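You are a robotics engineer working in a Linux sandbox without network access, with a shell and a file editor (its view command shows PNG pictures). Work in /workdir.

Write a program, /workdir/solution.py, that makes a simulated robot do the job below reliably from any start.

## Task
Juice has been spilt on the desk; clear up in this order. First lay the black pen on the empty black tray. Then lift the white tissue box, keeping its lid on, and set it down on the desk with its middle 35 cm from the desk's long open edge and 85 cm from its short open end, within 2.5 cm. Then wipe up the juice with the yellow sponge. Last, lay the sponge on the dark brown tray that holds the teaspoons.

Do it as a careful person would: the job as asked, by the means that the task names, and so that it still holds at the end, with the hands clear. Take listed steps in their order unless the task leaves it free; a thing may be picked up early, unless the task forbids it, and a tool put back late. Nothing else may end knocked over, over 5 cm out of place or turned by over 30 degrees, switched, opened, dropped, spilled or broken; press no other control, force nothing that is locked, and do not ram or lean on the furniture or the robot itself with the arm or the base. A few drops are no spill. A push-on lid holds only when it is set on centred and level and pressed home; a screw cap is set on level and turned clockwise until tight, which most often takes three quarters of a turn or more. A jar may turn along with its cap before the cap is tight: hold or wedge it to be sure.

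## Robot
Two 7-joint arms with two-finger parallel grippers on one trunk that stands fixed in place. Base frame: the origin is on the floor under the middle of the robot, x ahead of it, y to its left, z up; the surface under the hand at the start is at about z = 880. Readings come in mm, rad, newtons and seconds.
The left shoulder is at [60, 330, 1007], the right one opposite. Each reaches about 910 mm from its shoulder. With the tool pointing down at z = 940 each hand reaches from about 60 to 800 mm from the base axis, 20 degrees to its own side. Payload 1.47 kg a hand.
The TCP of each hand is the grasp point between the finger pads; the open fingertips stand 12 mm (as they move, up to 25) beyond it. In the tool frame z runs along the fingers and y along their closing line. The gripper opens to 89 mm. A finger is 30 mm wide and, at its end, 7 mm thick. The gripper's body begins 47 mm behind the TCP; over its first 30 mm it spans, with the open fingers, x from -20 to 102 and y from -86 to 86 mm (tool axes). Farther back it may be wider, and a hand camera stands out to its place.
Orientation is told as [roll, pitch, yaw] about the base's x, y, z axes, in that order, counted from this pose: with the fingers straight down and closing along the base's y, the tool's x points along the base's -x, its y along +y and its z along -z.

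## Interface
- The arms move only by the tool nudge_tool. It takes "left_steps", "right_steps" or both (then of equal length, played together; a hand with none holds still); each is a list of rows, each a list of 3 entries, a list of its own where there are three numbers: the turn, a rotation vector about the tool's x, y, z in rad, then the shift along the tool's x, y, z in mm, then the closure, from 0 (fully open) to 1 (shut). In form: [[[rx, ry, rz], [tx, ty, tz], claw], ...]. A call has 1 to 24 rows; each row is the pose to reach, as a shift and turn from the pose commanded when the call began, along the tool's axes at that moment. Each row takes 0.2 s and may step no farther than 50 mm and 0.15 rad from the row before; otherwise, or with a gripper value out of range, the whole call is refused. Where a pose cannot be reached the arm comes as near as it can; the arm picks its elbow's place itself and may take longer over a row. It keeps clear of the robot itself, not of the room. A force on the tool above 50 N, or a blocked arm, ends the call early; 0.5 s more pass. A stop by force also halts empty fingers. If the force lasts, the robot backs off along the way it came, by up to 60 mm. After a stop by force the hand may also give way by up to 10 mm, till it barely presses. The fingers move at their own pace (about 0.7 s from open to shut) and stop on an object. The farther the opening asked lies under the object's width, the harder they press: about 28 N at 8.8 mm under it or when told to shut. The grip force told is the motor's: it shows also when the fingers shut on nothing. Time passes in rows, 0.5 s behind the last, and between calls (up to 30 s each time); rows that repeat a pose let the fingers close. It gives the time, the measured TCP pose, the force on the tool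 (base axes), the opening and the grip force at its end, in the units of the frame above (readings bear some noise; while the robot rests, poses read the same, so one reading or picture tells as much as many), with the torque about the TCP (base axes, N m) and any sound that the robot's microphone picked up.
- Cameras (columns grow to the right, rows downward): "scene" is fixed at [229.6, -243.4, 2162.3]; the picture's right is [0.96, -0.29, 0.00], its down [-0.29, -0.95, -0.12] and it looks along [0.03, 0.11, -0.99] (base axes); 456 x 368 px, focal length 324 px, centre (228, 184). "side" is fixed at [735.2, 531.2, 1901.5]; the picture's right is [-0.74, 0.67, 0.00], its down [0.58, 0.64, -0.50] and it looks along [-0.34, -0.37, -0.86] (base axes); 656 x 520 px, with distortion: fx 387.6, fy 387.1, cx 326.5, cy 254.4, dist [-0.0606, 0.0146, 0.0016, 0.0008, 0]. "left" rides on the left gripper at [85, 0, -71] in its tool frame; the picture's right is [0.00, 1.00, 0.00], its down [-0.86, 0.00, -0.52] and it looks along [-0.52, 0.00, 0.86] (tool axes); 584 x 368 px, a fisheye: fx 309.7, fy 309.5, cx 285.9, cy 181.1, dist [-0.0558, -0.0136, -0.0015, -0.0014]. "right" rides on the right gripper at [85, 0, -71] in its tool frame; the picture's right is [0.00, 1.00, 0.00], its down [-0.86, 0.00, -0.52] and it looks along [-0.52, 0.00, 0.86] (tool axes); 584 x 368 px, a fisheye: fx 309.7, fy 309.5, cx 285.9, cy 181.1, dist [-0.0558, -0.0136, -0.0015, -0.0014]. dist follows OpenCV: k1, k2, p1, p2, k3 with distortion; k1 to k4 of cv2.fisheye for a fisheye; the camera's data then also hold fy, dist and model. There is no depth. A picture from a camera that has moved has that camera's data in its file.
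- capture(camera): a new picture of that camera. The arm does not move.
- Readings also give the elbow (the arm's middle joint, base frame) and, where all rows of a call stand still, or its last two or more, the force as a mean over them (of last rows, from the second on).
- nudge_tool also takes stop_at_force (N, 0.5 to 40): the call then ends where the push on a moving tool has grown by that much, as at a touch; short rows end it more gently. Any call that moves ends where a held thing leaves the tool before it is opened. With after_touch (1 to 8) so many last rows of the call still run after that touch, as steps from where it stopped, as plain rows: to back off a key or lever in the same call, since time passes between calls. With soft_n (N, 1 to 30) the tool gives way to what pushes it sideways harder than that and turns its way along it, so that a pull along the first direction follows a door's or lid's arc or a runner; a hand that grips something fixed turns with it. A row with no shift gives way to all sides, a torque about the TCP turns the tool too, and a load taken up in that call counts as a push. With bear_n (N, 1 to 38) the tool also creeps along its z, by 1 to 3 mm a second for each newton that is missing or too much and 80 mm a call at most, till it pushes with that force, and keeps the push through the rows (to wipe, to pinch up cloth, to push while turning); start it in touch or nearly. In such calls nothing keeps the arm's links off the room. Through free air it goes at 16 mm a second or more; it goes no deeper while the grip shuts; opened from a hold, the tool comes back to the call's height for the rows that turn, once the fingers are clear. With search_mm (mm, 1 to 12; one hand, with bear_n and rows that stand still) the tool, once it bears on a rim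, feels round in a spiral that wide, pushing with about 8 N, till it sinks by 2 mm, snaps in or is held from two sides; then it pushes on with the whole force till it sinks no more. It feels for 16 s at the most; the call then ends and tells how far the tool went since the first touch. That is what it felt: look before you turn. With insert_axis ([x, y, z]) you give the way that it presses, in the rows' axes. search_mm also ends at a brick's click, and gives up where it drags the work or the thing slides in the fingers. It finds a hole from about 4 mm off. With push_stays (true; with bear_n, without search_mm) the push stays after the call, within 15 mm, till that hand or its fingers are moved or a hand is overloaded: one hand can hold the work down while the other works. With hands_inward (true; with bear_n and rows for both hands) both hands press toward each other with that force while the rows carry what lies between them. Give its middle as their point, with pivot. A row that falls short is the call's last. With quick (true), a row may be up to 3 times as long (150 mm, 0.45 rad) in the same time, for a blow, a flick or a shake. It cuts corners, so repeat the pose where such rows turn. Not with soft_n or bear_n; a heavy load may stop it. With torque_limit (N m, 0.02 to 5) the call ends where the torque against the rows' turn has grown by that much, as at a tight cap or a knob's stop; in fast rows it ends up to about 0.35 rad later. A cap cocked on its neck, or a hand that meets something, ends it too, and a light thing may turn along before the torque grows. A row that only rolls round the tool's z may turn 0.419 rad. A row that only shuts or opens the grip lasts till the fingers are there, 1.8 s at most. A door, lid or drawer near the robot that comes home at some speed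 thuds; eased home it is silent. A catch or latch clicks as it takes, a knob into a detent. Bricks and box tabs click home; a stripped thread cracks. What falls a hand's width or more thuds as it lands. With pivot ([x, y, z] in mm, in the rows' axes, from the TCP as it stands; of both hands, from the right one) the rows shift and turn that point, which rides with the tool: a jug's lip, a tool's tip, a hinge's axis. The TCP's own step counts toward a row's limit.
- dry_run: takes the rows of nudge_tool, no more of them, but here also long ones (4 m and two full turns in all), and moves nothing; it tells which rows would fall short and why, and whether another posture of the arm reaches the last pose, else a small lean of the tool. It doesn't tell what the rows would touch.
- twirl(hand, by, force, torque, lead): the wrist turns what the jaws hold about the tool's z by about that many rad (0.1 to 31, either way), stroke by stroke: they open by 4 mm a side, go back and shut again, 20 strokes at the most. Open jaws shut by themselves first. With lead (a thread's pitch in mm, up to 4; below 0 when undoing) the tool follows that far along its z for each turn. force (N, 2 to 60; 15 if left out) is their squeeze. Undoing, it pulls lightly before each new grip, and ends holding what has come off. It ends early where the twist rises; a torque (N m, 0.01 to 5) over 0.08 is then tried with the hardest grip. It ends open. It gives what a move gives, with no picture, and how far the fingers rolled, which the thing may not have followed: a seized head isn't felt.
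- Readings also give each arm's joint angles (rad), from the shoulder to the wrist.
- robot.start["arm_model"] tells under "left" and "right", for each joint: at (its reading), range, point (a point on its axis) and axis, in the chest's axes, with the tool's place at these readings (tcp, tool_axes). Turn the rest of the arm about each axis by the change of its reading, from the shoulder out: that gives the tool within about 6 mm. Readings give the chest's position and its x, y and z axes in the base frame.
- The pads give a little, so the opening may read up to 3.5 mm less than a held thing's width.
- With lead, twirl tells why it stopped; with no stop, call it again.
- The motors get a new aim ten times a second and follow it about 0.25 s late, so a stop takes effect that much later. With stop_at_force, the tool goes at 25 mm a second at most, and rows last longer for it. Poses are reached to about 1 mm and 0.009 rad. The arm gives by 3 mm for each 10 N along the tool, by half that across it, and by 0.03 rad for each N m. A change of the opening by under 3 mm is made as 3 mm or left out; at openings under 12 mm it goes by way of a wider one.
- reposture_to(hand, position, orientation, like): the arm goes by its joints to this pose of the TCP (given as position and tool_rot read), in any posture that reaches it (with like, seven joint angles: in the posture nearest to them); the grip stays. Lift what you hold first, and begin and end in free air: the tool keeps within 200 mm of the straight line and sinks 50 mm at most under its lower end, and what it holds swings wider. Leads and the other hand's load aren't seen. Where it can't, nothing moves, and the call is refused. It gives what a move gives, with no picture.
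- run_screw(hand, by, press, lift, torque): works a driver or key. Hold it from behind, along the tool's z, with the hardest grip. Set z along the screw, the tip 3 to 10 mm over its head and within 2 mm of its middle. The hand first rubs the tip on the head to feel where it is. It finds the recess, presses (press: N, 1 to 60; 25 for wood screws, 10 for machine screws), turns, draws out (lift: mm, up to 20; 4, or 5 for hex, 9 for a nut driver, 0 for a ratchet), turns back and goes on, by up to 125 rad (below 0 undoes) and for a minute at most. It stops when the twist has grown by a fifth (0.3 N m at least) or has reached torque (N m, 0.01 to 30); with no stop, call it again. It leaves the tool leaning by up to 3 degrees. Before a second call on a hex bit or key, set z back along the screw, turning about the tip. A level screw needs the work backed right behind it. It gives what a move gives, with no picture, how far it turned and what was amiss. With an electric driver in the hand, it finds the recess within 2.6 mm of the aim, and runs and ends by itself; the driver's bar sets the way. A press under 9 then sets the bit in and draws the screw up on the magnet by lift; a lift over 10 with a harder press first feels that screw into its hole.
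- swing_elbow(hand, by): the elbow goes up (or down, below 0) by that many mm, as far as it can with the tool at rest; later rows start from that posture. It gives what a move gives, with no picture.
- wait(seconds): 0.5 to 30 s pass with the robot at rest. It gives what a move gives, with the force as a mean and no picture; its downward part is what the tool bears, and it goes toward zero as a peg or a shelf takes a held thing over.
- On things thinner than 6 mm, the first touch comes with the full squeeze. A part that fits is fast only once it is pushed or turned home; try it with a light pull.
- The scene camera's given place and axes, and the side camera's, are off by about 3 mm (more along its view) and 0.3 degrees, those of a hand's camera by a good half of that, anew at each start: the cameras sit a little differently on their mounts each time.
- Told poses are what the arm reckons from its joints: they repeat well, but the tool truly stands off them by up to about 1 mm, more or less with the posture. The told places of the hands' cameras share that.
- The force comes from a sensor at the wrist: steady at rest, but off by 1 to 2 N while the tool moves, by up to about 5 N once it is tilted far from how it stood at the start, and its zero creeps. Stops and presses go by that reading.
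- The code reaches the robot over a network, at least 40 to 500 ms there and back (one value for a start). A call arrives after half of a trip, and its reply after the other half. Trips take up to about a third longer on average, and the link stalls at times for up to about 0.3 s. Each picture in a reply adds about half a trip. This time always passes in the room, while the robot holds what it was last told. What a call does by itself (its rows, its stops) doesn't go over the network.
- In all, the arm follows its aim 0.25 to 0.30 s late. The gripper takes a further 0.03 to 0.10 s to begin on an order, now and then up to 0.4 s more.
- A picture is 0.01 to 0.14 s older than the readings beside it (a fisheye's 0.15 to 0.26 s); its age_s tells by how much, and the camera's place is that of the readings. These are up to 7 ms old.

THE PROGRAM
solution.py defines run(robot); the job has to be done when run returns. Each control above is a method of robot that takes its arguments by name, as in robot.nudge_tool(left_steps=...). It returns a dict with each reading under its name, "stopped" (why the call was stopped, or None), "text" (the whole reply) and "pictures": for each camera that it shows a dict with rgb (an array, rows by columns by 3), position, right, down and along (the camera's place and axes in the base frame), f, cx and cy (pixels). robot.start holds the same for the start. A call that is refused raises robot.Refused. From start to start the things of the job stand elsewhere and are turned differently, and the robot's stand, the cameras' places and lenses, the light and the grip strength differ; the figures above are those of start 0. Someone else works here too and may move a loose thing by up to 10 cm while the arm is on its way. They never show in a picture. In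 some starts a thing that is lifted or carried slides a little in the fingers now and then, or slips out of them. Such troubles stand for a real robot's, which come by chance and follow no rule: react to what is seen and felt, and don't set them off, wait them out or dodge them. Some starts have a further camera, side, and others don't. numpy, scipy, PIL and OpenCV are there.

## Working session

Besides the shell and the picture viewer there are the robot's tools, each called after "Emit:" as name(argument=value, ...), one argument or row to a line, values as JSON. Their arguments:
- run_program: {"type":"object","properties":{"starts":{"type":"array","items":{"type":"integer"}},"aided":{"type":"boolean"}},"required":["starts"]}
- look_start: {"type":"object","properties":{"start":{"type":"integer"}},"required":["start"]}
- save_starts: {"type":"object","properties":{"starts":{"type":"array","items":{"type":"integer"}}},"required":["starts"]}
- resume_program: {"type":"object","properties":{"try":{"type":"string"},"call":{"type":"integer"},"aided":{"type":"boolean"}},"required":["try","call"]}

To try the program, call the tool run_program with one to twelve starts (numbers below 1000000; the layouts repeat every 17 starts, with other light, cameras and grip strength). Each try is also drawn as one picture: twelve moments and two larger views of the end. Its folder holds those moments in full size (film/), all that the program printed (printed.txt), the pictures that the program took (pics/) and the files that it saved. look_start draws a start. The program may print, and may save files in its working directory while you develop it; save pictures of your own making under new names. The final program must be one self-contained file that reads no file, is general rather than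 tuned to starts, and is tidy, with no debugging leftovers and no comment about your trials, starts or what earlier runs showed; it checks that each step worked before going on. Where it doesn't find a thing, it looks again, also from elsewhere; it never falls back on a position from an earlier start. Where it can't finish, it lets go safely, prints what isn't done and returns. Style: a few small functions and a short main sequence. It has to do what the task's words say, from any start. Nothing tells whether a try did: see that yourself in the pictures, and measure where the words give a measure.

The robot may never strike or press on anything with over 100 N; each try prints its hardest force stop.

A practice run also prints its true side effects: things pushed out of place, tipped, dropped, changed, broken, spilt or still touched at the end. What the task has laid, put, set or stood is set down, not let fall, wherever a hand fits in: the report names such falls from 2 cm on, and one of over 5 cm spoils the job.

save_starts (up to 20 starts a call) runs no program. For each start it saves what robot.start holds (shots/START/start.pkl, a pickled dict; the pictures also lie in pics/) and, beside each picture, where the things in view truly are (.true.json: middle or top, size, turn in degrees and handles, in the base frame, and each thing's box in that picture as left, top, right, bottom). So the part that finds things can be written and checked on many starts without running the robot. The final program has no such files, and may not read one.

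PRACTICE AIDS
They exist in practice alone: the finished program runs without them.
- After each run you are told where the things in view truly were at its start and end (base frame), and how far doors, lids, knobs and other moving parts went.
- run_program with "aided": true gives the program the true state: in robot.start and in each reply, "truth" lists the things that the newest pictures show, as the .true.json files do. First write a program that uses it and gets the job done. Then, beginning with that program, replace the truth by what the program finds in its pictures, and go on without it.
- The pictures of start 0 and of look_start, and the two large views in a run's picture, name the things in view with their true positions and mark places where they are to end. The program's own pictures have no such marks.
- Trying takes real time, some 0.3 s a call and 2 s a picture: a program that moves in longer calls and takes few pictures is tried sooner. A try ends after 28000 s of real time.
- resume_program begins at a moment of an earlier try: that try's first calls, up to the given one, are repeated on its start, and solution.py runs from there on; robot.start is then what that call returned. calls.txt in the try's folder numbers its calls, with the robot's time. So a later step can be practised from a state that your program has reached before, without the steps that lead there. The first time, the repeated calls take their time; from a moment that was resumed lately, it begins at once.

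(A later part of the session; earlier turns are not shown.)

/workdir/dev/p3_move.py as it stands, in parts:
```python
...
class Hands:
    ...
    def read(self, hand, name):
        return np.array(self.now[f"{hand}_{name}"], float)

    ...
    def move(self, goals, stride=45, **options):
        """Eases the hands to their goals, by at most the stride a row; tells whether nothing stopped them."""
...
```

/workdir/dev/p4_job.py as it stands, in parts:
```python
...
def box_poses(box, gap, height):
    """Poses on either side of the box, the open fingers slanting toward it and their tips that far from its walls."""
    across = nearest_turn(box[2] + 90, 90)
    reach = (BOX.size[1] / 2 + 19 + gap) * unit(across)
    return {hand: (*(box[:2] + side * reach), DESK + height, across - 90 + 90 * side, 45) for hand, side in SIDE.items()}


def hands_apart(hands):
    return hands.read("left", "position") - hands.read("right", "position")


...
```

View /tmp/a.png

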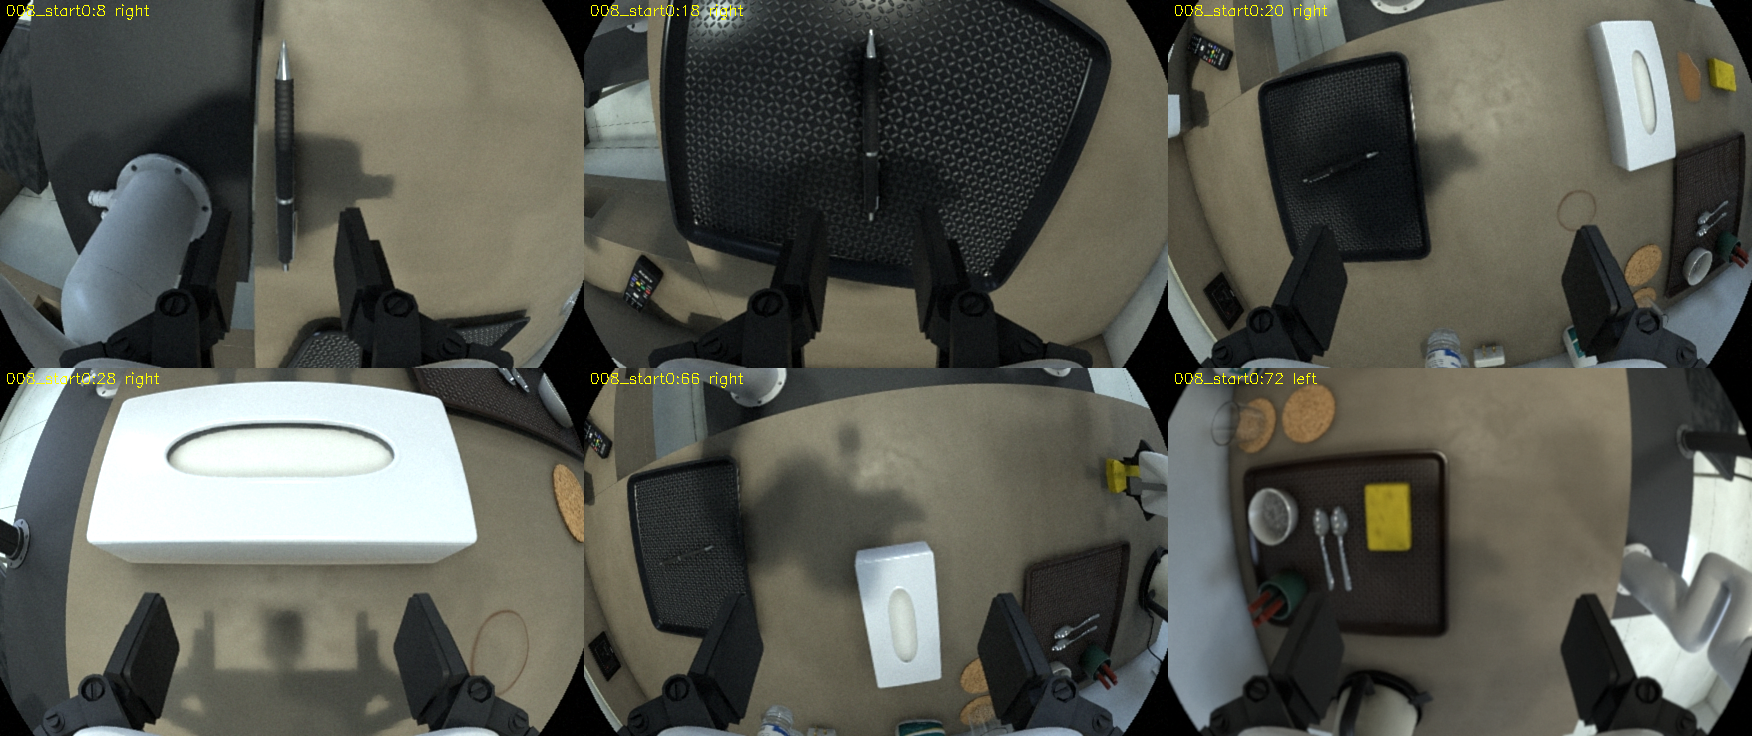

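```bash
cd /workdir && ls && cat build.sh && cat dev/p1_head.py dev/p2_see.py
```

```text
build.sh
dev
lv.py
mont.py
mp.py
pics
runs
shots
solution.py
start0
tab.py
#!/bin/sh
cd /workdir
cat dev/p1_head.py dev/p2_see.py dev/p3_move.py dev/p4_job.py > dev/core.py
if [ "$1" = final ]; then grep -v 'view.score' dev/core.py > solution.py; else cat dev/core.py dev/p9_dev.py > solution.py; fi
python3 -c "import ast;ast.parse(open('solution.py').read())"
"""Clears up spilt juice: pen onto the black tray, tissue box to its place, juice wiped up,
sponge onto the brown tray. Lengths are in mm and angles in degrees, in the base frame.

A thing's place is (x, y, direction of its long side). A hand's pose is (x, y, z, yaw, pitch);
a positive pitch swings the fingertips toward the side on which the hand's camera sits.
"""
from collections import namedtuple

import cv2
import numpy as np
from scipy.spatial.transform import Rotation

DESK = 880.0
FROM_LONG_EDGE, FROM_SHORT_END = 350.0, 850.0
TRAY_FLOOR = 4.0  # over the desk
LIFT = 40.0  # things are carried low, just clear of the trays' rims
HIGH = DESK + 365  # a hand up here clears all that stands on the desk
TRIES = 5

WIDE = 89.0
TOOL_DOWN = np.diag([-1.0, 1.0, -1.0])
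SIDE = {"left": 1, "right": -1}
SHOULDER = {"left": np.array([60, 330]), "right": np.array([60, -330])}
# Where each hand looks from when it searches: (x, y, yaw).
LOOKOUTS = {"left": [(370, 340, 25), (480, 170, 90), (330, 130, 10), (380, 470, 60), (300, 380, 90)],
            "right": [(370, -300, -15), (400, -440, -70), (330, -110, -10), (480, -200, -90), (270, -420, -90)]}

# Weights on the logarithms of red, green and blue. Differences of such a mix between
# neighbouring spots depend little on exposure and colour cast.
DARK, WHITE = (-0.5, -0.33, -0.17), (-0.6, 0.3, 1.3)
WARM, RED, YELLOW = (1, 0, -1), (1, -1, 0), (-0.5, 1.5, -1)

# size: outline seen from above; levels: heights over the desk between which it has that outline;
# contrast: how far it stands out from the desk in its colour.
Thing = namedtuple("Thing", "name size levels colour contrast")
PEN = Thing("pen", (122, 11), (5,), DARK, 0.6)
BLACK_TRAY = Thing("black tray", (328, 267), (16,), DARK, 0.4)
BROWN_TRAY = Thing("brown tray", (360, 300), (16,), DARK, 0.4)
BOX = Thing("tissue box", (228, 108), (0, 58), WHITE, 0.6)
SPONGE = Thing("sponge", (92, 60), (2, 28), YELLOW, 0.6)


class Failed(Exception):
    """A step of the job can't be finished."""


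def unit(angle):
    return np.array([np.cos(np.radians(angle)), np.sin(np.radians(angle))])


def axes(angle):
    """Rows: the direction of that angle and the one to its left."""
    return np.array([unit(angle), unit(angle + 90)])


def nearest_turn(angle, wanted, period=180):
    """The angle that equals the given one modulo the period and lies nearest to the wanted one."""
    return wanted + (angle - wanted + period / 2) % period - period / 2


def margin(points, place, size):
    """How far the points lie inside a rectangle (below 0: outside)."""
    local = (np.asarray(points)[..., :2] - place[:2]) @ axes(place[2]).T
    return (np.array(size) / 2 - np.abs(local)).min(axis=-1)


# ---------------------------------------------------------------- seeing

def project(picture, points):
    """Pixels of points in a hand's fisheye picture, and whether they lie within its image circle."""
    rays = points - picture["position"]
    x, y, z = (rays @ picture[axis] for axis in ("right", "down", "along"))
    off_axis = np.hypot(x, y) + 1e-9
    angle = np.arctan2(off_axis, z)
    scale = angle * np.polyval([*picture["dist"][::-1], 1], angle ** 2) / off_axis
    pixels = np.stack([picture["cx"] + picture["f"] * scale * x,
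                       picture["cy"] + picture["fy"] * scale * y], axis=-1)
    return pixels.astype(np.float32), angle < 1.0


def grid(centre, reach, cell):
    steps = np.arange(-(reach // cell), reach // cell + 1) * cell
    return np.dstack(np.meshgrid(steps, steps, indexing="ij")) + np.asarray(centre[:2], float)


class View:
    """A hand camera's picture, in which the gripper and what it holds are blanked out."""

    def __init__(self, picture, blocks):
        self.picture = picture
        self.logs = np.log(cv2.GaussianBlur(picture["rgb"].astype(np.float32), (0, 0), 0.8) + 5)
        hidden = np.zeros(self.logs.shape[:2], np.uint8)
        for corners in blocks:
            cv2.fillConvexPoly(hidden, cv2.convexHull(project(picture, corners)[0]).astype(np.int32), 1)
        self.logs[cv2.dilate(hidden, np.ones((7, 7))) > 0] = np.nan
        ahead = picture["along"][:2] * (picture["position"][2] - DESK) * 0.5
        self.centre = picture["position"][:2] + ahead

    def flat(self, colour, points, levels=(0,)):
        """The colour mix over a grid of points, NaN where unseen. With two levels the lesser value
        counts, which leaves the footprint of an upright thing that stands out in this colour."""
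        mix = self.logs @ np.float32(colour)
        maps = []
        for level in levels:
            pixels, inside = project(self.picture, np.dstack([points, np.full(points.shape[:2], DESK + level)]))
            maps.append(np.where(inside, cv2.remap(mix, pixels, None, cv2.INTER_LINEAR, borderValue=np.nan), np.nan))
        return np.min(maps, axis=0)


def shifted(values, by, axis):
    """The map's values from so many cells further along the axis."""
    move = np.float32([[1, 0, -by * axis], [0, 1, -by * (1 - axis)]])
    return cv2.warpAffine(values, move, values.shape[::-1], borderValue=np.nan)


def turned(values, angle):
    """The square map with its first axis laid along that direction."""
    middle = (len(values) - 1) / 2
    return cv2.warpAffine(values, cv2.getRotationMatrix2D((middle, middle), -angle, 1), values.shape,
                          borderValue=np.nan)


def mean_along(values, cells, axis, least=0.3):
    """Running mean along an axis over the seen cells; NaN where too few are seen."""
    window = (1, int(cells) | 1) if axis == 0 else (int(cells) | 1, 1)
    seen = cv2.blur(np.isfinite(values).astype(np.float32), window, borderType=cv2.BORDER_CONSTANT)
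    total = cv2.blur(np.nan_to_num(values), window, borderType=cv2.BORDER_CONSTANT)
    return np.where(seen > least, total / np.maximum(seen, least), np.nan)


def fit_outline(values, points, thing, angles):
    """The place at which all four sides of the thing's outline stand out best, and that score (0 to 1)."""
    centre, cell = points.mean(axis=(0, 1)), points[1, 0, 0] - points[0, 0, 0]
    best = (-1.0, None)
    for angle in angles:
        aligned, sides = turned(values, angle), []
        for axis in (0, 1):
            half = thing.size[axis] / 2 / cell
            band = min(8, 0.4 * thing.size[axis]) / cell
            rise = np.tanh((shifted(aligned, band, axis) - shifted(aligned, -band, axis)) / thing.contrast)
            rise = mean_along(rise, 0.85 * thing.size[1 - axis] / cell, 1 - axis)
            sides += [shifted(rise, -half, axis), -shifted(rise, half, axis)]
        sides = np.nan_to_num(sides)
        score = 0.7 * sides.mean(axis=0) + 0.3 * sides.min(axis=0)
        index = np.unravel_index(score.argmax(), score.shape)
        if score[index] > best[0]:
            best = (score[index], np.append(centre + (points[index] - centre) @ axes(angle), angle))
    return best


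def find(view, thing, near=None, skip=()):
    """The thing's place, or None if the view doesn't show it. Rectangles in skip are left out."""
    centre, reach = (view.centre, 600) if near is None else (near, 150 + thing.size[0] / 2)
    angles = np.arange(0, 180, 3)
    for cell in (3 if thing is PEN else 4, 1.5):
        points = grid(centre, reach, cell)
        values = view.flat(thing.colour, points, thing.levels)
        for place, size in skip:
            values[margin(points, place, size) > 0] = np.nan
        score, centre = fit_outline(values, points, thing, angles)
        reach, angles = 30 + 0.6 * thing.size[0], centre[2] + np.arange(-3, 4)
    view.score = score
    return centre if score > 0.55 else None


def find_corner(view):
    """Where the desk's long edge meets its open end, with the direction that leads from the long
    edge into the desk. The desk is warmer in colour than the floor and the robot's stand."""
    cell, best = 2, (0, None, None)
    points = grid(view.centre, 650, cell)
    warm = view.flat(WARM, points)
    for angle in np.arange(-20, 20.1, 0.5):
        aligned = turned(warm, angle)
        rise = np.tanh((shifted(aligned, 3, 0) - shifted(aligned, -3, 0)) / 0.2)
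        lengths = np.nansum(rise, axis=1) * cell
        if lengths.max() > best[0]:
            best = (lengths.max(), angle, lengths.argmax())
    length, angle, row = best
    if length < 200:
        return None
    strip = turned(warm, angle)[row + 5:row + 100]
    drop = np.tanh((shifted(strip, -3, 1) - shifted(strip, 3, 1)) / 0.2)
    beyond = np.mean([np.nan_to_num(np.tanh((shifted(strip, -3, 1) - shifted(strip, far, 1)) / 0.2))
                      for far in (20, 40)], axis=0)
    ends = np.minimum(np.nan_to_num(drop), 2 * beyond)[:20].mean(axis=0) + np.nan_to_num(drop).mean(axis=0)
    column = ends.argmax()
    view.score = (length, ends[column])
    if ends[column] < 0.7:
        return None
    return np.append(view.centre + (points[row, column] - view.centre) @ axes(angle), angle)


def orange_patches(view, centre, reach, least):
    """The patches that are redder than the desk by that much: (points, redness, cut off by the view's border)."""
    points = grid(centre, reach, 2)
    red, yellow, dark = (cv2.GaussianBlur(view.flat(colour, points), (0, 0), 1) for colour in (RED, YELLOW, DARK))
    red, yellow, dark = (values - np.nanmedian(values) for values in (red, yellow, dark))
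    count, labels = cv2.connectedComponents(np.uint8((red > least) & (yellow > -0.05) & (yellow < 0.6) & (dark < 0.6)))
    border = cv2.dilate(np.uint8(np.isnan(red)), np.ones((5, 5))) > 0
    patches = [labels == label for label in np.flatnonzero(np.bincount(labels.ravel()) > 10) if label]
    return [(points[patch], np.median(red[patch]), border[patch].any()) for patch in patches]


def find_juice(view):
    """Points that cover the puddle, or None. Cork coasters are paler than juice, and round."""
    best = (0.17, None)
    for points, redness, cut in orange_patches(view, view.centre, 450, 0.11):
        area, radius = 4 * len(points), cv2.minEnclosingCircle(np.float32(points))[1]
        rank = redness - 0.06 * (area > 0.82 * np.pi * radius ** 2)
        if area > 1000 and not cut and rank > best[0]:
            best = (rank, points)
    view.score = best[0]
    return best[1]


def free_spot(view, tray):
    """The place for the sponge on the brown tray where least lies under it and the fingers."""
    points = grid(tray, 240, 2)
    dark = view.flat(DARK, points, (8,))
    detail = np.abs(cv2.GaussianBlur(dark, (0, 0), 1.5) - cv2.GaussianBlur(dark, (0, 0), 5))
    clutter = cv2.blur(turned(np.nan_to_num(detail, nan=0.3), tray[2]), (55, 55))
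    spots = tray[:2] + (points - tray[:2]) @ axes(tray[2])
    cost = clutter + 1e-4 * np.linalg.norm(spots, axis=2)
    cost[margin(spots, tray, BROWN_TRAY.size) < 80] = np.inf
    return np.append(spots[np.unravel_index(np.nanargmin(cost), cost.shape)], tray[2] + 90)
```

```bash
cd /workdir && cat dev/p3_move.py dev/p4_job.py dev/p9_dev.py
```

```text
# ---------------------------------------------------------------- moving

def tip_length(opening):
    """How far the fingertips stand beyond the TCP."""
    return np.interp(opening, [22, 40, 62, WIDE], [25.2, 24.3, 20.7, 12.5])


def block(xs, ys, zs):
    return np.array(np.meshgrid(xs, ys, zs), float).reshape(3, -1).T


def gripper_blocks(opening):
    """Corners of convex blocks, in the tool frame, that enclose what a hand's camera sees of its gripper."""
    half, tip = opening / 2, tip_length(opening)

    def section(inner, outer, z):
        return block([-15, 15], [half + inner, half + outer], [z])
    finger = np.vstack([section(-3, 9, tip), section(-3, 19, tip - 58)])
    knuckle = np.vstack([section(4, 28, tip - 40), section(4, 48, tip - 62), section(4, 48, -70)])
    return [finger, knuckle, finger * [1, -1, 1], knuckle * [1, -1, 1], block([-20, 18], [-80, 0, 80], [-56, -75])]


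def easy_yaw(hand, spot, direction, period=180):
    """The yaw along a direction that keeps the wrist well inside its range over that spot."""
    x, y = spot[:2] - SHOULDER[hand]
    return nearest_turn(direction, np.degrees(np.arctan2(y, x)) + 140 * SIDE[hand], period)


class Hands:
    """Both hands, moved in straight lines between poses of the base frame."""

    def __init__(self, robot):
        self.robot, self.now = robot, robot.start
        self.opening = {"left": WIDE, "right": WIDE}

    def read(self, hand, name):
        return np.array(self.now[f"{hand}_{name}"], float)

    def frame(self, hand):
        return self.read(hand, "position"), Rotation.from_euler("xyz", self.read(hand, "tool_rot")).as_matrix() @ TOOL_DOWN

    def pose(self, hand):
        _, pitch, yaw = np.degrees(self.read(hand, "tool_rot"))
        return np.append(self.read(hand, "position"), [nearest_turn(yaw, 140 * SIDE[hand], 360), pitch])

    def rows(self, hand, poses):
        position, turn = self.frame(hand)
        aims = Rotation.from_euler("zy"[::-1], np.array(poses)[:, :2:-1], degrees=True).as_matrix() @ TOOL_DOWN
        return [[Rotation.from_matrix(turn.T @ aim).as_rotvec().tolist(), ((pose[:3] - position) @ turn).tolist(),
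                 1 - self.opening[hand] / WIDE] for pose, aim in zip(poses, aims)]

    def play(self, paths, **options):
        """Runs through the given poses; tells whether it got to their end unstopped."""
        self.now = self.robot.nudge_tool(**{f"{hand}_steps": self.rows(hand, poses) for hand, poses in paths.items()},
                                         **options)
        return not self.now["stopped"]

    def move(self, goals, stride=45, **options):
        """Eases the hands to their goals, by at most the stride a row; tells whether nothing stopped them."""
        for _ in range(6):
            ways = {hand: np.array(goal, float) - self.pose(hand) for hand, goal in goals.items()}
            strides = max(max(np.linalg.norm(way[:3]) / stride, np.linalg.norm(way[3:]) / 7.5) for way in ways.values())
            count = int(1.5 * strides) + 1
            time = np.linspace(0, 1, min(count, 24) + 1)[1:, None]
            shares = time ** 2 * (3 - 2 * time) * min(1, 24 / count)
            if not self.play({hand: self.pose(hand) + shares * way for hand, way in ways.items()}, **options):
                return False
            if count <= 24:
                return True
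        return False

    def level(self, hand, height, stride=45, **options):
        """Moves a hand straight up or down to that height over the desk."""
        goal = self.pose(hand)
        goal[2] = DESK + height
        return self.move({hand: goal}, stride, **options)

    def height(self, hand):
        return self.pose(hand)[2] - DESK

    def feel_down(self, hand, height, force=4):
        """Lowers a hand gently till it touches or reaches that height; gives the height reached."""
        for _ in range(3):
            before = self.height(hand)
            if self.level(hand, height, 5, stop_at_force=force) or before - self.height(hand) < 1.5:
                break
            if self.height(hand) < height + 5:
                break
        return self.height(hand)

    def grip(self, hand, opening):
        self.opening[hand] = opening
        self.play({hand: [self.pose(hand)]})

    def view(self, hand):
        position, turn = self.frame(hand)
        blocks = [position + corners @ turn.T for corners in gripper_blocks(self.read(hand, "grip_width"))]
        return View(self.robot.capture(camera=hand)["pictures"][hand], blocks)

    def go_high(self, **spots):
        """Raises hands out of whatever they are near, then takes them to (x, y, yaw) with the cameras looking down."""
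        low = {hand: self.pose(hand) for hand in spots if self.height(hand) < 130}
        if low:
            self.move({hand: [*pose[:2], DESK + 150, *pose[3:]] for hand, pose in low.items()})
        self.opening.update({hand: WIDE for hand in spots})
        self.move({hand: (x, y, HIGH, yaw, 15) for hand, (x, y, yaw) in spots.items()})

    def search(self, hand, name, finder, first=0):
        """What the finder makes of the first view that shows it, from one lookout after another."""
        spots = LOOKOUTS[hand]
        for x, y, yaw in spots[first:] + spots[:first]:
            if np.abs(self.pose(hand) - (x, y, HIGH, yaw, 15)).max() > 8:
                self.go_high(**{hand: (x, y, yaw)})
            found = finder(self.view(hand))
            if found is not None:
                return found
        raise Failed(f"the {name} is nowhere to be seen")

    def locate(self, hand, thing, first=0, skip=()):
        return self.search(hand, thing.name, lambda view: find(view, thing, skip=skip), first)


# ---------------------------------------------------------------- the job

def close_in(hands, hand, thing, place, heights, opening, skip=()):
    """Comes down over a thing in stages, following it with the camera. Gives its place, or None if it is lost."""
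    hands.opening[hand] = opening
    for height in heights:
        for _ in range(3):
            hands.move({hand: (*place[:2], DESK + height, easy_yaw(hand, place, place[2]), 0)})
            seen = find(hands.view(hand), thing, place, skip)
            if seen is None:
                return None
            still = np.linalg.norm(seen[:2] - place[:2]) < 12 and abs(nearest_turn(seen[2] - place[2], 0)) < 10
            place = seen
            if still:
                break
    hands.move({hand: (*place[:2], DESK + heights[-1], nearest_turn(place[2], hands.pose(hand)[3]), 0)})
    return place


def let_go(hands, hand, opening):
    hands.grip(hand, opening)
    hands.level(hand, 130, 25)


def holds_pen(hands):
    return 5 < hands.read("right", "grip_width") < 17


def pick_pen(hands, pen, skip):
    pen = close_in(hands, "right", PEN, pen, (150, 75), 40, skip)
    if pen is None:
        return False
    touch = hands.feel_down("right", tip_length(40) - 3)
    if touch < tip_length(40) + 5:
        hands.level("right", touch + 2)
        hands.grip("right", 0)
        if holds_pen(hands):
            return True
    let_go(hands, "right", 40)
    return False


def lay_pen(hands, tray):
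    """Takes the pen that the right hand has just gripped to the middle of the tray."""
    rest = hands.height("right")
    yaw = hands.pose("right")[3]
    hands.level("right", rest + LIFT, 12)
    if holds_pen(hands):
        hands.move({"right": (*tray[:2], DESK + rest + LIFT, yaw, 0)}, 25)
    if holds_pen(hands):
        hands.feel_down("right", rest + TRAY_FLOOR - 2)
    laid = holds_pen(hands)
    let_go(hands, "right", 35)
    hands.view("right")
    return hands.pose("right") if laid else None


def put_pen_on_tray(hands, corner):
    floor = (np.append(corner[:2] - 510 * unit(corner[2]), corner[2]), (1000, 5000))
    for _ in range(TRIES):
        tray = hands.locate("right", BLACK_TRAY)
        skip = [floor, (tray, np.add(BLACK_TRAY.size, 8))]
        if pick_pen(hands, hands.locate("right", PEN, skip=skip), skip):
            laid = lay_pen(hands, tray)
            if laid is not None and margin(laid, hands.locate("right", BLACK_TRAY), BLACK_TRAY.size) > 90:
                return
    raise Failed("the pen couldn't be brought to the tray")


def box_poses(box, gap, height):
    """Poses on either side of the box, the open fingers slanting toward it and their tips that far from its walls."""
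    across = nearest_turn(box[2] + 90, 90)
    reach = (BOX.size[1] / 2 + 19 + gap) * unit(across)
    return {hand: (*(box[:2] + side * reach), DESK + height, across - 90 + 90 * side, 45) for hand, side in SIDE.items()}


def hands_apart(hands):
    return hands.read("left", "position") - hands.read("right", "position")


def load(hands):
    return -sum(hands.read(hand, "contact_force")[2] for hand in SIDE)


def carry_box(hands, shift, stride=14):
    """Shifts both hands while they press the box between them; tells whether it is still there."""
    pivot = (hands_apart(hands) / 2 @ hands.frame("right")[1]).tolist()
    press = dict(bear_n=22, hands_inward=True, pivot=pivot)
    if np.any(shift):
        done = hands.move({hand: hands.pose(hand) + (*shift, 0, 0) for hand in SIDE}, stride, **press)
    else:
        done = hands.play({hand: [hands.pose(hand)] * 8 for hand in SIDE}, **press)
    return done and abs(np.linalg.norm(hands_apart(hands)) - BOX.size[1] - 37) < 7


def shift_box(hands, box, goal):
    """One try at lifting the box between both hands and setting it down at the goal."""
    hands.opening.update(left=WIDE, right=WIDE)
    for height in (150, 95):
        for _ in range(3):
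            hands.move(box_poses(box, 30, height))
            seen = [place for place in (find(hands.view(hand), BOX, box) for hand in SIDE) if place is not None]
            if not seen:
                return
            before, box = box, np.mean([[*place[:2], nearest_turn(place[2], box[2])] for place in seen], axis=0)
            if np.linalg.norm(box[:2] - before[:2]) < 10:
                break
    hands.move(box_poses(box, 18, 95))
    if hands.move(box_poses(box, 18, 27), 6, stop_at_force=7):
        empty = load(hands)
        hands.move(box_poses(box, 1, 27), 6)
        held = carry_box(hands, (0, 0, 0))
        way = goal - box[:2]
        legs = int(np.linalg.norm(way) / 80) + 1
        middle = hands.read("right", "position")[:2] + hands_apart(hands)[:2] / 2
        held = held and carry_box(hands, (0, 0, LIFT), 7)
        for left in range(legs, 0, -1):
            held = held and load(hands) - empty > 1.0
            now = hands.read("right", "position")[:2] + hands_apart(hands)[:2] / 2
            held = held and carry_box(hands, (*((middle + way - now) / left), 0))
        if held and load(hands) - empty > 1.0:
            carry_box(hands, (0, 0, 26 - (hands.height("left") + hands.height("right")) / 2), 6)
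    outward = np.append(hands_apart(hands)[:2] / np.linalg.norm(hands_apart(hands)[:2]), [0, 0, 0])
    hands.move({hand: hands.pose(hand) + 20 * side * outward for hand, side in SIDE.items()}, 6)
    hands.move({hand: hands.pose(hand) + 15 * side * outward + (0, 0, 125, 0, 0) for hand, side in SIDE.items()}, 30)


def move_box(hands, corner):
    goal = corner[:2] + np.array([FROM_LONG_EDGE, -FROM_SHORT_END]) @ axes(corner[2])
    box = hands.locate("right", BOX, 2)
    for _ in range(TRIES):
        shift_box(hands, box, goal)
        seen = [place for place in (find(hands.view(hand), BOX) for hand in SIDE) if place is not None]
        if len(seen) < 2:
            hands.go_high(left=LOOKOUTS["left"][0])
            seen = [hands.locate("right", BOX, 2)]
        box = np.append(np.mean(seen, axis=0)[:2], seen[0][2])
        if np.linalg.norm(box[:2] - goal) < 11:
            return
    raise Failed("the box couldn't be set down at its place")


def holds_sponge(hands):
    return hands.read("left", "grip_force") > 2.5 and hands.read("left", "grip_width") > 30


def pick_sponge(hands):
    for _ in range(TRIES):
        sponge = close_in(hands, "left", SPONGE, hands.locate("left", SPONGE), (160, 85), 80)
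        if sponge is not None and hands.feel_down("left", 33) < 37:
            hands.grip("left", 42)
            if holds_sponge(hands) and hands.level("left", 33 + LIFT, 12) and holds_sponge(hands):
                return
        let_go(hands, "left", 80)
    raise Failed("the sponge couldn't be picked up")


def wipe_over(hands, points):
    """Presses the sponge on the desk and takes it to and fro over the points, in overlapping lanes."""
    low, high = points.min(axis=0), points.max(axis=0)
    lanes = np.linspace(low[1] + 10, high[1] - 10, int((high[1] - low[1]) / 40) + 1) if high[1] - low[1] > 40 else [(low[1] + high[1]) / 2]
    stops = [(x, y) for y in lanes for x in (low[0] - 12, high[0] + 12, low[0] - 12)]
    hands.move({"left": (*stops[0], hands.pose("left")[2], 90, 0)}, 25)
    if not holds_sponge(hands):
        return
    hands.feel_down("left", 33, 3)
    for stop in stops[1:]:
        if holds_sponge(hands):
            hands.move({"left": (*stop, hands.pose("left")[2], 90, 0)}, 14, bear_n=5)
    hands.level("left", 33 + LIFT, 12)


def wipe_juice(hands):
    hands.go_high(left=LOOKOUTS["left"][0], right=LOOKOUTS["right"][0])
    puddle = hands.search("left", "juice", find_juice)
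    middle = (puddle.min(axis=0) + puddle.max(axis=0)) / 2
    hands.go_high(right=(middle[0], middle[1] - 330, -10))
    wet = puddle
    for _ in range(TRIES + 2):
        if not holds_sponge(hands):
            pick_sponge(hands)
        wipe_over(hands, wet)
        if holds_sponge(hands):
            hands.move({"left": (middle[0], puddle[:, 1].max() + 110, hands.pose("left")[2], 90, 0)}, 25)
        else:
            hands.go_high(left=LOOKOUTS["left"][0])
        area = (np.append(middle, 0), np.ptp(puddle, axis=0) + 70)
        left = [points for points, _, _ in orange_patches(hands.view("right"), middle, 150, 0.07)
                if margin(points.mean(axis=0), *area) > 0]
        if not left:
            return
        wet = np.vstack(left)
    raise Failed("some juice is left")


def see_brown_tray(view):
    tray = find(view, BROWN_TRAY)
    return None if tray is None else (tray, free_spot(view, tray))


def put_sponge_on_tray(hands, spot):
    for _ in range(TRIES):
        if not holds_sponge(hands):
            pick_sponge(hands)
        hands.move({"left": (*spot[:2], hands.pose("left")[2], nearest_turn(spot[2], 100), 0)}, 25)
        if holds_sponge(hands):
            hands.feel_down("left", 33 + TRAY_FLOOR - 1)
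        let_go(hands, "left", 78)
        tray, spot = hands.search("left", BROWN_TRAY.name, see_brown_tray, 1)
        if margin(hands.locate("left", SPONGE, 1), tray, BROWN_TRAY.size) > 55:
            return
    raise Failed("the sponge couldn't be brought to the tray")


def run(robot):
    hands = Hands(robot)
    hands.go_high(left=LOOKOUTS["left"][0], right=LOOKOUTS["right"][0])
    corner = hands.search("left", "desk's corner", find_corner)
    put_pen_on_tray(hands, corner)
    move_box(hands, corner)
    hands.go_high(right=LOOKOUTS["right"][0])
    _, spot = hands.search("left", BROWN_TRAY.name, see_brown_tray, 1)
    wipe_juice(hands)
    put_sponge_on_tray(hands, spot)


# ======== development logging
import pickle as _pk, traceback as _tb, inspect as _ins
_LOG=[]; _OUT=[]
def _say(*a): _OUT.append(' '.join(str(x) for x in a))
def _caller():
    return '/'.join(f.function for f in _ins.stack(0)[2:8][::-1] if f.function not in('_run','run','move','play','<listcomp>','<genexpr>','<lambda>','<module>') and f.filename==_ins.stack(0)[0].filename)
class _Spy:
    def __init__(s,robot): s.r=robot; s.start=robot.start; s.Refused=robot.Refused; s.n=0; s.last=robot.start
    def __getattr__(s,name):
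        def call(**k):
            r=getattr(s.r,name)(**k); s.n+=1
            if name=='capture':
                _LOG.append(dict(n=s.n,cam=k['camera'],pic=r['pictures'][k['camera']],truth=r.get('truth'),who=_caller(),now={a:b for a,b in s.last.items() if a not in('pictures','truth','text')}))
                _say(s.n,'capture',k['camera'],_caller())
            elif name=='dry_run': _say(s.n,'dry',r['text'][:300])
            else:
                s.last=r
                hs=[h for h in SIDE if h+'_steps' in k or k.get('hand')==h] or list(SIDE)
                t=r['text']; extra=t[t.find('chest axes'):].split('\n')[1:]
                extra=[x for x in extra if x and not x.startswith(('stops so far','hardest'))]
                _say(s.n,'t%.1f'%r['t'],_caller(),*['%s %s %d,%d F%s w%.1f/%.1f e%d'%(h[0].upper(),r[h+'_position'],round(np.degrees(r[h+'_tool_rot'][2])),round(np.degrees(r[h+'_tool_rot'][1])),r[h+'_contact_force'],r[h+'_grip_width'],r[h+'_grip_force'],r[h+'_elbow'][2]) for h in hs],'; '.join(x.replace('the force on the tool changed by as much as was asked; the commanded pose now lies on the row\'s line, as far along as the tool got','touch') for x in extra)[:260])
            return r
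        return call
def _wrap(fn):
    def w(view,*a,**k):
        p=fn(view,*a,**k); msg=''
        if a and isinstance(a[0],Thing):
            msg=a[0].name; T=[t for t in (_LOG[-1]['truth'] or []) if t['name']==a[0].name]
            if T: msg+=' true %s %s'%(T[0].get('centre',T[0].get('top')),T[0].get('yaw',''))
            _LOG[-1].setdefault('finds',[]).append((a[0].name,a[1:],k,p))
        _say('      ',fn.__name__,None if p is None else (np.round(p,1).tolist() if np.size(p)<5 else np.round(p.mean(0)).tolist()),'score',np.round(getattr(view,'score',0),2),msg)
        return p
    return w
find,find_corner,find_juice,free_spot=map(_wrap,(find,find_corner,find_juice,free_spot))
_run=run
def run(robot):
    try: _run(_Spy(robot))
    except BaseException: _say(_tb.format_exc()); print(_tb.format_exc()[-300:])
    finally:
        open('trace.txt','w').write('\n'.join(_OUT)+'\n')
        _pk.dump(_LOG,open('log.pkl','wb'))
```

```bash
cd /workdir; ls runs; grep -v capture runs/008_start0/trace.txt | cut -c1-200; cat lv.py
```

```text
002_start0
003_start0
004_start0
005_start0
006_start0
007_start0
007_start1
007_start2
007_start3
007_start4
007_start5
007_start6
007_start7
007_start8
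008_start0
1 t2.0 go_high L [369.9, 340.2, 1245.8] 25,15 F[-0.1, 0.0, -0.1] w88.9/0.0 e1302 R [370.8, -300.5, 1245.2] -15,15 F[0.8, -0.3, 0.1] w88.9/0.1 e1301 
       find_corner [181.4, 718.6, 0.0] score [324.24   1.3 ] 
       find [366.3, -488.0, 171.0] score 1.0 black tray true [368.0, -488.0, 884.0] 171.0
       find [197.2, -206.7, 95.0] score 0.67 pen true [199.0, -202.0, 885.0] 94.0
5 t7.0 put_pen_on_tray/pick_pen/close_in R [196.8, -207.3, 1028.8] -85,0 F[0.0, 0.0, -0.2] w39.9/0.0 e1188 
       find [198.5, -202.1, 94.0] score 0.76 pen true [199.0, -202.0, 885.0] 94.0
7 t8.4 put_pen_on_tray/pick_pen/close_in R [198.7, -201.6, 955.7] -86,0 F[-0.1, 0.0, -0.2] w39.9/0.0 e1184 
       find [198.6, -205.1, 94.0] score 0.75 pen true [199.0, -202.0, 885.0] 94.0
9 t9.4 put_pen_on_tray/pick_pen/close_in R [198.6, -205.1, 954.7] -86,0 F[0.1, 0.0, -0.3] w39.9/0.0 e1179 
10 t13.4 put_pen_on_tray/pick_pen/feel_down/level R [198.6, -205.6, 904.0] -86,0 F[-0.2, -0.3, 0.4] w39.9/0.0 e1179 stopped in row 17 (right hand): touch
11 t14.2 put_pen_on_tray/pick_pen/level R [198.5, -205.4, 906.3] -86,0 F[0.2, 0.1, -0.1] w39.9/0.1 e1179 
12 t15.0 put_pen_on_tray/pick_pen/grip R [198.6, -205.3, 906.3] -86,0 F[0.0, -0.3, 0.1] w10.1/27.7 e1182 
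13 t16.9 put_pen_on_tray/lay_pen/level R [198.5, -205.4, 946.2] -86,0 F[-0.2, 0.0, -0.3] w10.1/27.7 e1180 
14 t21.5 put_pen_on_tray/lay_pen R [366.8, -487.9, 944.9] -86,0 F[-0.1, 0.0, -0.3] w10.1/28.2 e1280 
15 t24.6 put_pen_on_tray/lay_pen/feel_down/level R [366.6, -488.4, 910.2] -86,0 F[-0.2, -0.1, 0.4] w10.1/28.3 e1284 stopped in row 11 (right hand): touch
16 t25.4 put_pen_on_tray/lay_pen/let_go/grip R [366.6, -488.4, 910.1] -86,0 F[0.1, 0.0, 0.0] w34.6/0.1 e1284 
17 t27.2 put_pen_on_tray/lay_pen/let_go/level R [366.5, -487.8, 1010.5] -86,0 F[-0.2, -0.1, -0.3] w34.6/0.0 e1276 
19 t31.1 put_pen_on_tray/locate/search/go_high R [370.2, -301.3, 1245.4] -15,15 F[0.3, -0.4, 0.2] w88.5/0.1 e1303 
       find [365.8, -488.4, 171.0] score 1.0 black tray true [368.0, -488.0, 884.0] 171.0
21 t33.5 move_box/locate/search/go_high R [329.4, -109.6, 1244.6] -10,15 F[0.5, -0.3, 0.1] w88.5/0.1 e1303 
       find [355.2, 4.6, 0.0] score 0.94 tissue box true [360.0, 0.0, 907.0] 180.0
23 t38.2 move_box/shift_box L [354.9, 107.4, 1029.6] 90,45 F[-0.2, 0.4, 0.2] w88.9/0.1 e1276 R [354.7, -98.6, 1029.9] -90,45 F[-0.5, -0.4, 0.5] w88.5/0.1 e1274 
       find [364.7, -6.4, 0.0] score 0.91 tissue box true [360.0, 0.0, 907.0] 180.0
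       find [362.2, 8.6, 0.0] score 0.92 tissue box true [360.0, 0.0, 907.0] 180.0
26 t39.6 move_box/shift_box L [363.8, 104.3, 975.0] 90,45 F[0.2, 0.1, -0.2] w88.9/0.1 e1287 R [363.7, -102.5, 974.6] -90,45 F[-0.4, -0.6, 0.2] w88.5/0.0 e1284 
       find [361.9, -2.9, -1.0] score 0.88 tissue box true [360.0, 0.0, 907.0] 180.0
       find [360.2, 8.0, 177.0] score 0.84 tissue box true [360.0, 0.0, 907.0] 180.0
29 t40.8 move_box/shift_box L [363.6, 93.1, 974.9] 88,45 F[-0.3, 0.4, -0.1] w88.9/0.1 e1289 R [357.9, -88.2, 975.0] -92,45 F[-0.8, -0.2, -0.1] w88.5/0.0 e1284 
30 t45.1 move_box/shift_box L [364.3, 93.3, 907.2] 88,45 F[-0.1, 0.0, -0.5] w88.9/0.0 e1299 R [358.2, -87.8, 907.1] -92,45 F[-0.6, -0.4, 0.2] w88.5/0.1 e1297 
31 t46.7 move_box/shift_box L [364.1, 76.5, 907.2] 88,45 F[-0.2, 0.8, -0.2] w88.9/0.1 e1302 R [358.2, -72.0, 907.2] -92,45 F[-0.9, -1.1, 0.1] w88.5/0.6 e1299 
32 t49.0 move_box/shift_box/carry_box L [366.1, 75.8, 907.0] 88,45 F[0.3, 21.7, 1.6] w89.2/0.7 e1302 R [359.4, -69.8, 906.9] -92,45 F[-2.6, -21.5, 2.6] w89.2/1.6 e1299 
33 t51.4 move_box/shift_box/carry_box L [366.1, 75.6, 946.2] 88,45 F[1.4, 21.6, -1.4] w89.2/0.5 e1297 R [359.2, -69.6, 945.3] -92,45 F[-2.0, -21.9, -1.3] w89.2/1.6 e1292 
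34 t53.6 move_box/shift_box/carry_box L [424.3, 31.5, 945.6] 88,45 F[1.3, 21.2, -1.8] w89.2/0.4 e1304 R [417.2, -113.8, 946.3] -92,45 F[-2.0, -20.6, -0.9] w89.2/1.1 e1301 
35 t55.9 move_box/shift_box/carry_box L [481.1, -14.1, 945.9] 88,45 F[0.8, 21.0, -1.9] w89.2/0.7 e1292 R [473.6, -159.1, 947.5] -92,45 F[-1.3, -21.1, -0.6] w89.2/2.4 e1303 
36 t58.1 move_box/shift_box/carry_box L [537.9, -58.9, 944.5] 88,44 F[0.5, 22.1, -1.8] w89.2/1.2 e1267 R [529.9, -203.8, 947.9] -92,45 F[-1.4, -22.0, -0.4] w89.2/1.9 e1293 
37 t60.9 move_box/shift_box/carry_box L [538.7, -59.3, 906.9] 88,45 F[0.5, 22.1, 1.3] w89.2/0.6 e1258 R [530.9, -204.2, 908.2] -92,45 F[-1.3, -23.4, -0.2] w89.2/2.4 e1287 
38 t62.7 move_box/shift_box L [532.1, -56.1, 906.8] 88,45 F[0.1, -0.1, 0.0] w88.9/0.0 e1260 R [527.2, -207.0, 906.9] -92,45 F[-0.4, -0.2, 0.2] w88.5/0.1 e1284 
39 t64.7 move_box/shift_box L [532.9, -40.8, 1031.9] 88,45 F[-0.1, 0.4, -0.2] w88.9/0.0 e1285 R [526.1, -223.2, 1032.6] -92,45 F[-0.5, -0.4, 0.3] w88.5/0.1 e1300 
       find [531.3, -137.1, -1.0] score 0.92 tissue box true [529.0, -132.0, 907.0] 179.0
       find [530.8, -124.1, -2.0] score 0.93 tissue box true [529.0, -132.0, 907.0] 179.0
42 t69.7 go_high R [370.7, -300.0, 1244.8] -15,15 F[0.4, -0.6, 0.0] w88.5/0.2 e1302 
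43 t72.6 search/go_high L [480.6, 169.8, 1245.5] 90,15 F[0.2, 0.0, -0.1] w88.9/0.2 e1300 
       find [673.7, 236.9, 0.0] score 0.79 brown tray true [665.0, 240.0, 884.0] 180.0
       free_spot [573.7, 180.9, 90.0] score 0.79 
45 t76.4 wipe_juice/go_high L [370.4, 340.0, 1246.0] 25,15 F[0.0, 0.4, -0.3] w88.9/0.1 e1303 R [370.3, -299.7, 1245.0] -15,15 F[0.4, -0.3, 0.4] w88.5/0.0 e1302 
       find_juice [348.0, 177.0] score 0.23 
47 t78.4 wipe_juice/go_high R [346.3, -149.4, 1245.4] -10,15 F[0.4, -0.1, 0.1] w88.5/0.0 e1304 
       find [348.6, 298.9, 80.0] score 0.94 sponge true [350.0, 300.0, 895.0] 
49 t81.9 wipe_juice/pick_sponge/close_in L [348.5, 299.2, 1039.1] 80,0 F[0.0, 0.2, 0.0] w80.1/0.0 e1269 
       find [350.5, 295.6, 79.0] score 0.94 sponge true [350.0, 300.0, 895.0] 
51 t83.3 wipe_juice/pick_sponge/close_in L [350.4, 296.3, 965.6] 79,0 F[-0.1, -0.3, -0.1] w80.1/0.1 e1272 
       find [353.6, 296.1, 80.0] score 0.94 sponge true [350.0, 300.0, 895.0] 
53 t84.4 wipe_juice/pick_sponge/close_in L [353.7, 295.4, 964.8] 80,0 F[0.3, 0.1, 0.0] w80.1/0.1 e1274 
54 t88.2 wipe_juice/pick_sponge/feel_down/level L [354.2, 295.2, 913.0] 80,0 F[-0.3, 0.1, -0.1] w80.1/0.0 e1281 
55 t89.4 wipe_juice/pick_sponge/grip L [354.6, 295.3, 915.1] 80,0 F[-0.2, 0.2, 3.7] w44.4/6.7 e1281 
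56 t91.0 wipe_juice/pick_sponge/level L [354.0, 295.4, 951.6] 80,0 F[0.0, 0.2, -0.3] w44.1/5.3 e1277 
57 t93.7 wipe_juice/wipe_over L [284.6, 152.4, 952.1] 90,0 F[-0.2, 0.2, -0.3] w44.1/4.9 e1271 
58 t96.6 wipe_juice/wipe_over/feel_down/level L [284.2, 152.2, 917.4] 90,0 F[-0.4, 0.1, 1.5] w44.1/6.3 e1277 stopped in row 12 (left hand): touch
59 t100.0 wipe_juice/wipe_over L [409.2, 153.4, 913.7] 90,0 F[-3.0, 0.2, 4.3] w44.4/6.6 e1305 
60 t103.4 wipe_juice/wipe_over L [287.2, 152.8, 912.5] 90,0 F[2.8, 0.2, 4.3] w44.4/6.6 e1279 
61 t105.2 wipe_juice/wipe_over L [282.4, 205.8, 912.3] 90,0 F[-0.1, -2.8, 5.0] w44.4/6.8 e1259 
62 t108.7 wipe_juice/wipe_over L [407.8, 207.9, 912.1] 90,0 F[-3.5, 0.2, 5.0] w44.4/6.7 e1304 
63 t112.1 wipe_juice/wipe_over L [287.1, 207.0, 911.9] 90,0 F[3.1, 0.4, 4.9] w44.4/7.1 e1259 
64 t113.9 wipe_juice/wipe_over/level L [284.9, 207.3, 949.4] 90,0 F[-0.1, 0.1, -0.3] w44.1/5.3 e1256 
65 t116.3 wipe_juice L [346.3, 327.2, 949.2] 90,0 F[-0.2, -0.4, -0.3] w44.1/5.1 e1270 
67 t120.5 put_sponge_on_tray L [573.7, 181.6, 948.6] 90,0 F[0.2, 0.2, -0.8] w44.1/5.2 e1280 
68 t123.2 put_sponge_on_tray/feel_down/level L [574.4, 181.1, 920.2] 90,0 F[-0.3, 0.4, 1.4] w44.1/6.6 e1277 stopped in row 10 (left hand): touch
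69 t124.6 put_sponge_on_tray/let_go/grip L [573.9, 181.4, 919.6] 90,0 F[-0.1, 0.0, -0.4] w78.0/0.1 e1277 
70 t126.4 put_sponge_on_tray/let_go/level L [574.1, 181.5, 1010.8] 90,0 F[-0.1, 0.3, -0.2] w78.0/0.0 e1284 
71 t128.8 put_sponge_on_tray/search/go_high L [481.1, 170.0, 1244.3] 90,15 F[0.4, 0.3, -0.1] w88.9/0.2 e1300 
       find [672.5, 236.8, 0.0] score 0.8 brown tray true [665.0, 240.0, 884.0] 180.0
       free_spot [572.5, 302.8, 90.0] score 0.8 
       find [575.9, 183.3, 90.0] score 0.94 sponge true [573.0, 186.0, 899.0] 
# lv.py OUT COLS GAIN run:n ...  -> montage of logged captures
import sys,pickle,cv2,numpy as np
ims=[]
for a in sys.argv[4:]:
    r,ns=a.split(':'); log=pickle.load(open(f'runs/{r}/log.pkl','rb'))
    for n in ns.split(','):
        e=[e for e in log if e['n']==int(n)][0]
        im=np.clip(e['pic']['rgb'][...,::-1]*float(sys.argv[3]),0,255).astype(np.uint8).copy()
        cv2.putText(im,f"{r}:{n} {e['cam']}",(5,15),0,0.5,(0,255,255),1); ims.append(im)
c=int(sys.argv[2])
while len(ims)%c: ims.append(np.zeros_like(ims[0]))
cv2.imwrite(sys.argv[1],np.vstack([np.hstack(ims[i:i+c]) for i in range(0,len(ims),c)]))
```

```bash
cd /workdir && python3 - <<'E'
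s=open('dev/p4_job.py').read()
old=s[s.index("    outward = np.append(hands_apart"):s.index("def move_box")]
new='''    x, y, _ = hands_apart(hands)
    box = (*(hands.read("right", "position")[:2] + (x / 2, y / 2)), np.degrees(np.arctan2(y, x)) - 90)
    for gap, height, stride in ((20, hands.height("left"), 6), (20, hands.height("left"), 6), (30, 150, 30)):
        hands.move(box_poses(np.array(box), gap, height), stride)


'''
s=s.replace(old,new)
open('dev/p4_job.py','w').write(s)
E
./build.sh
```

```text
(no output)
```

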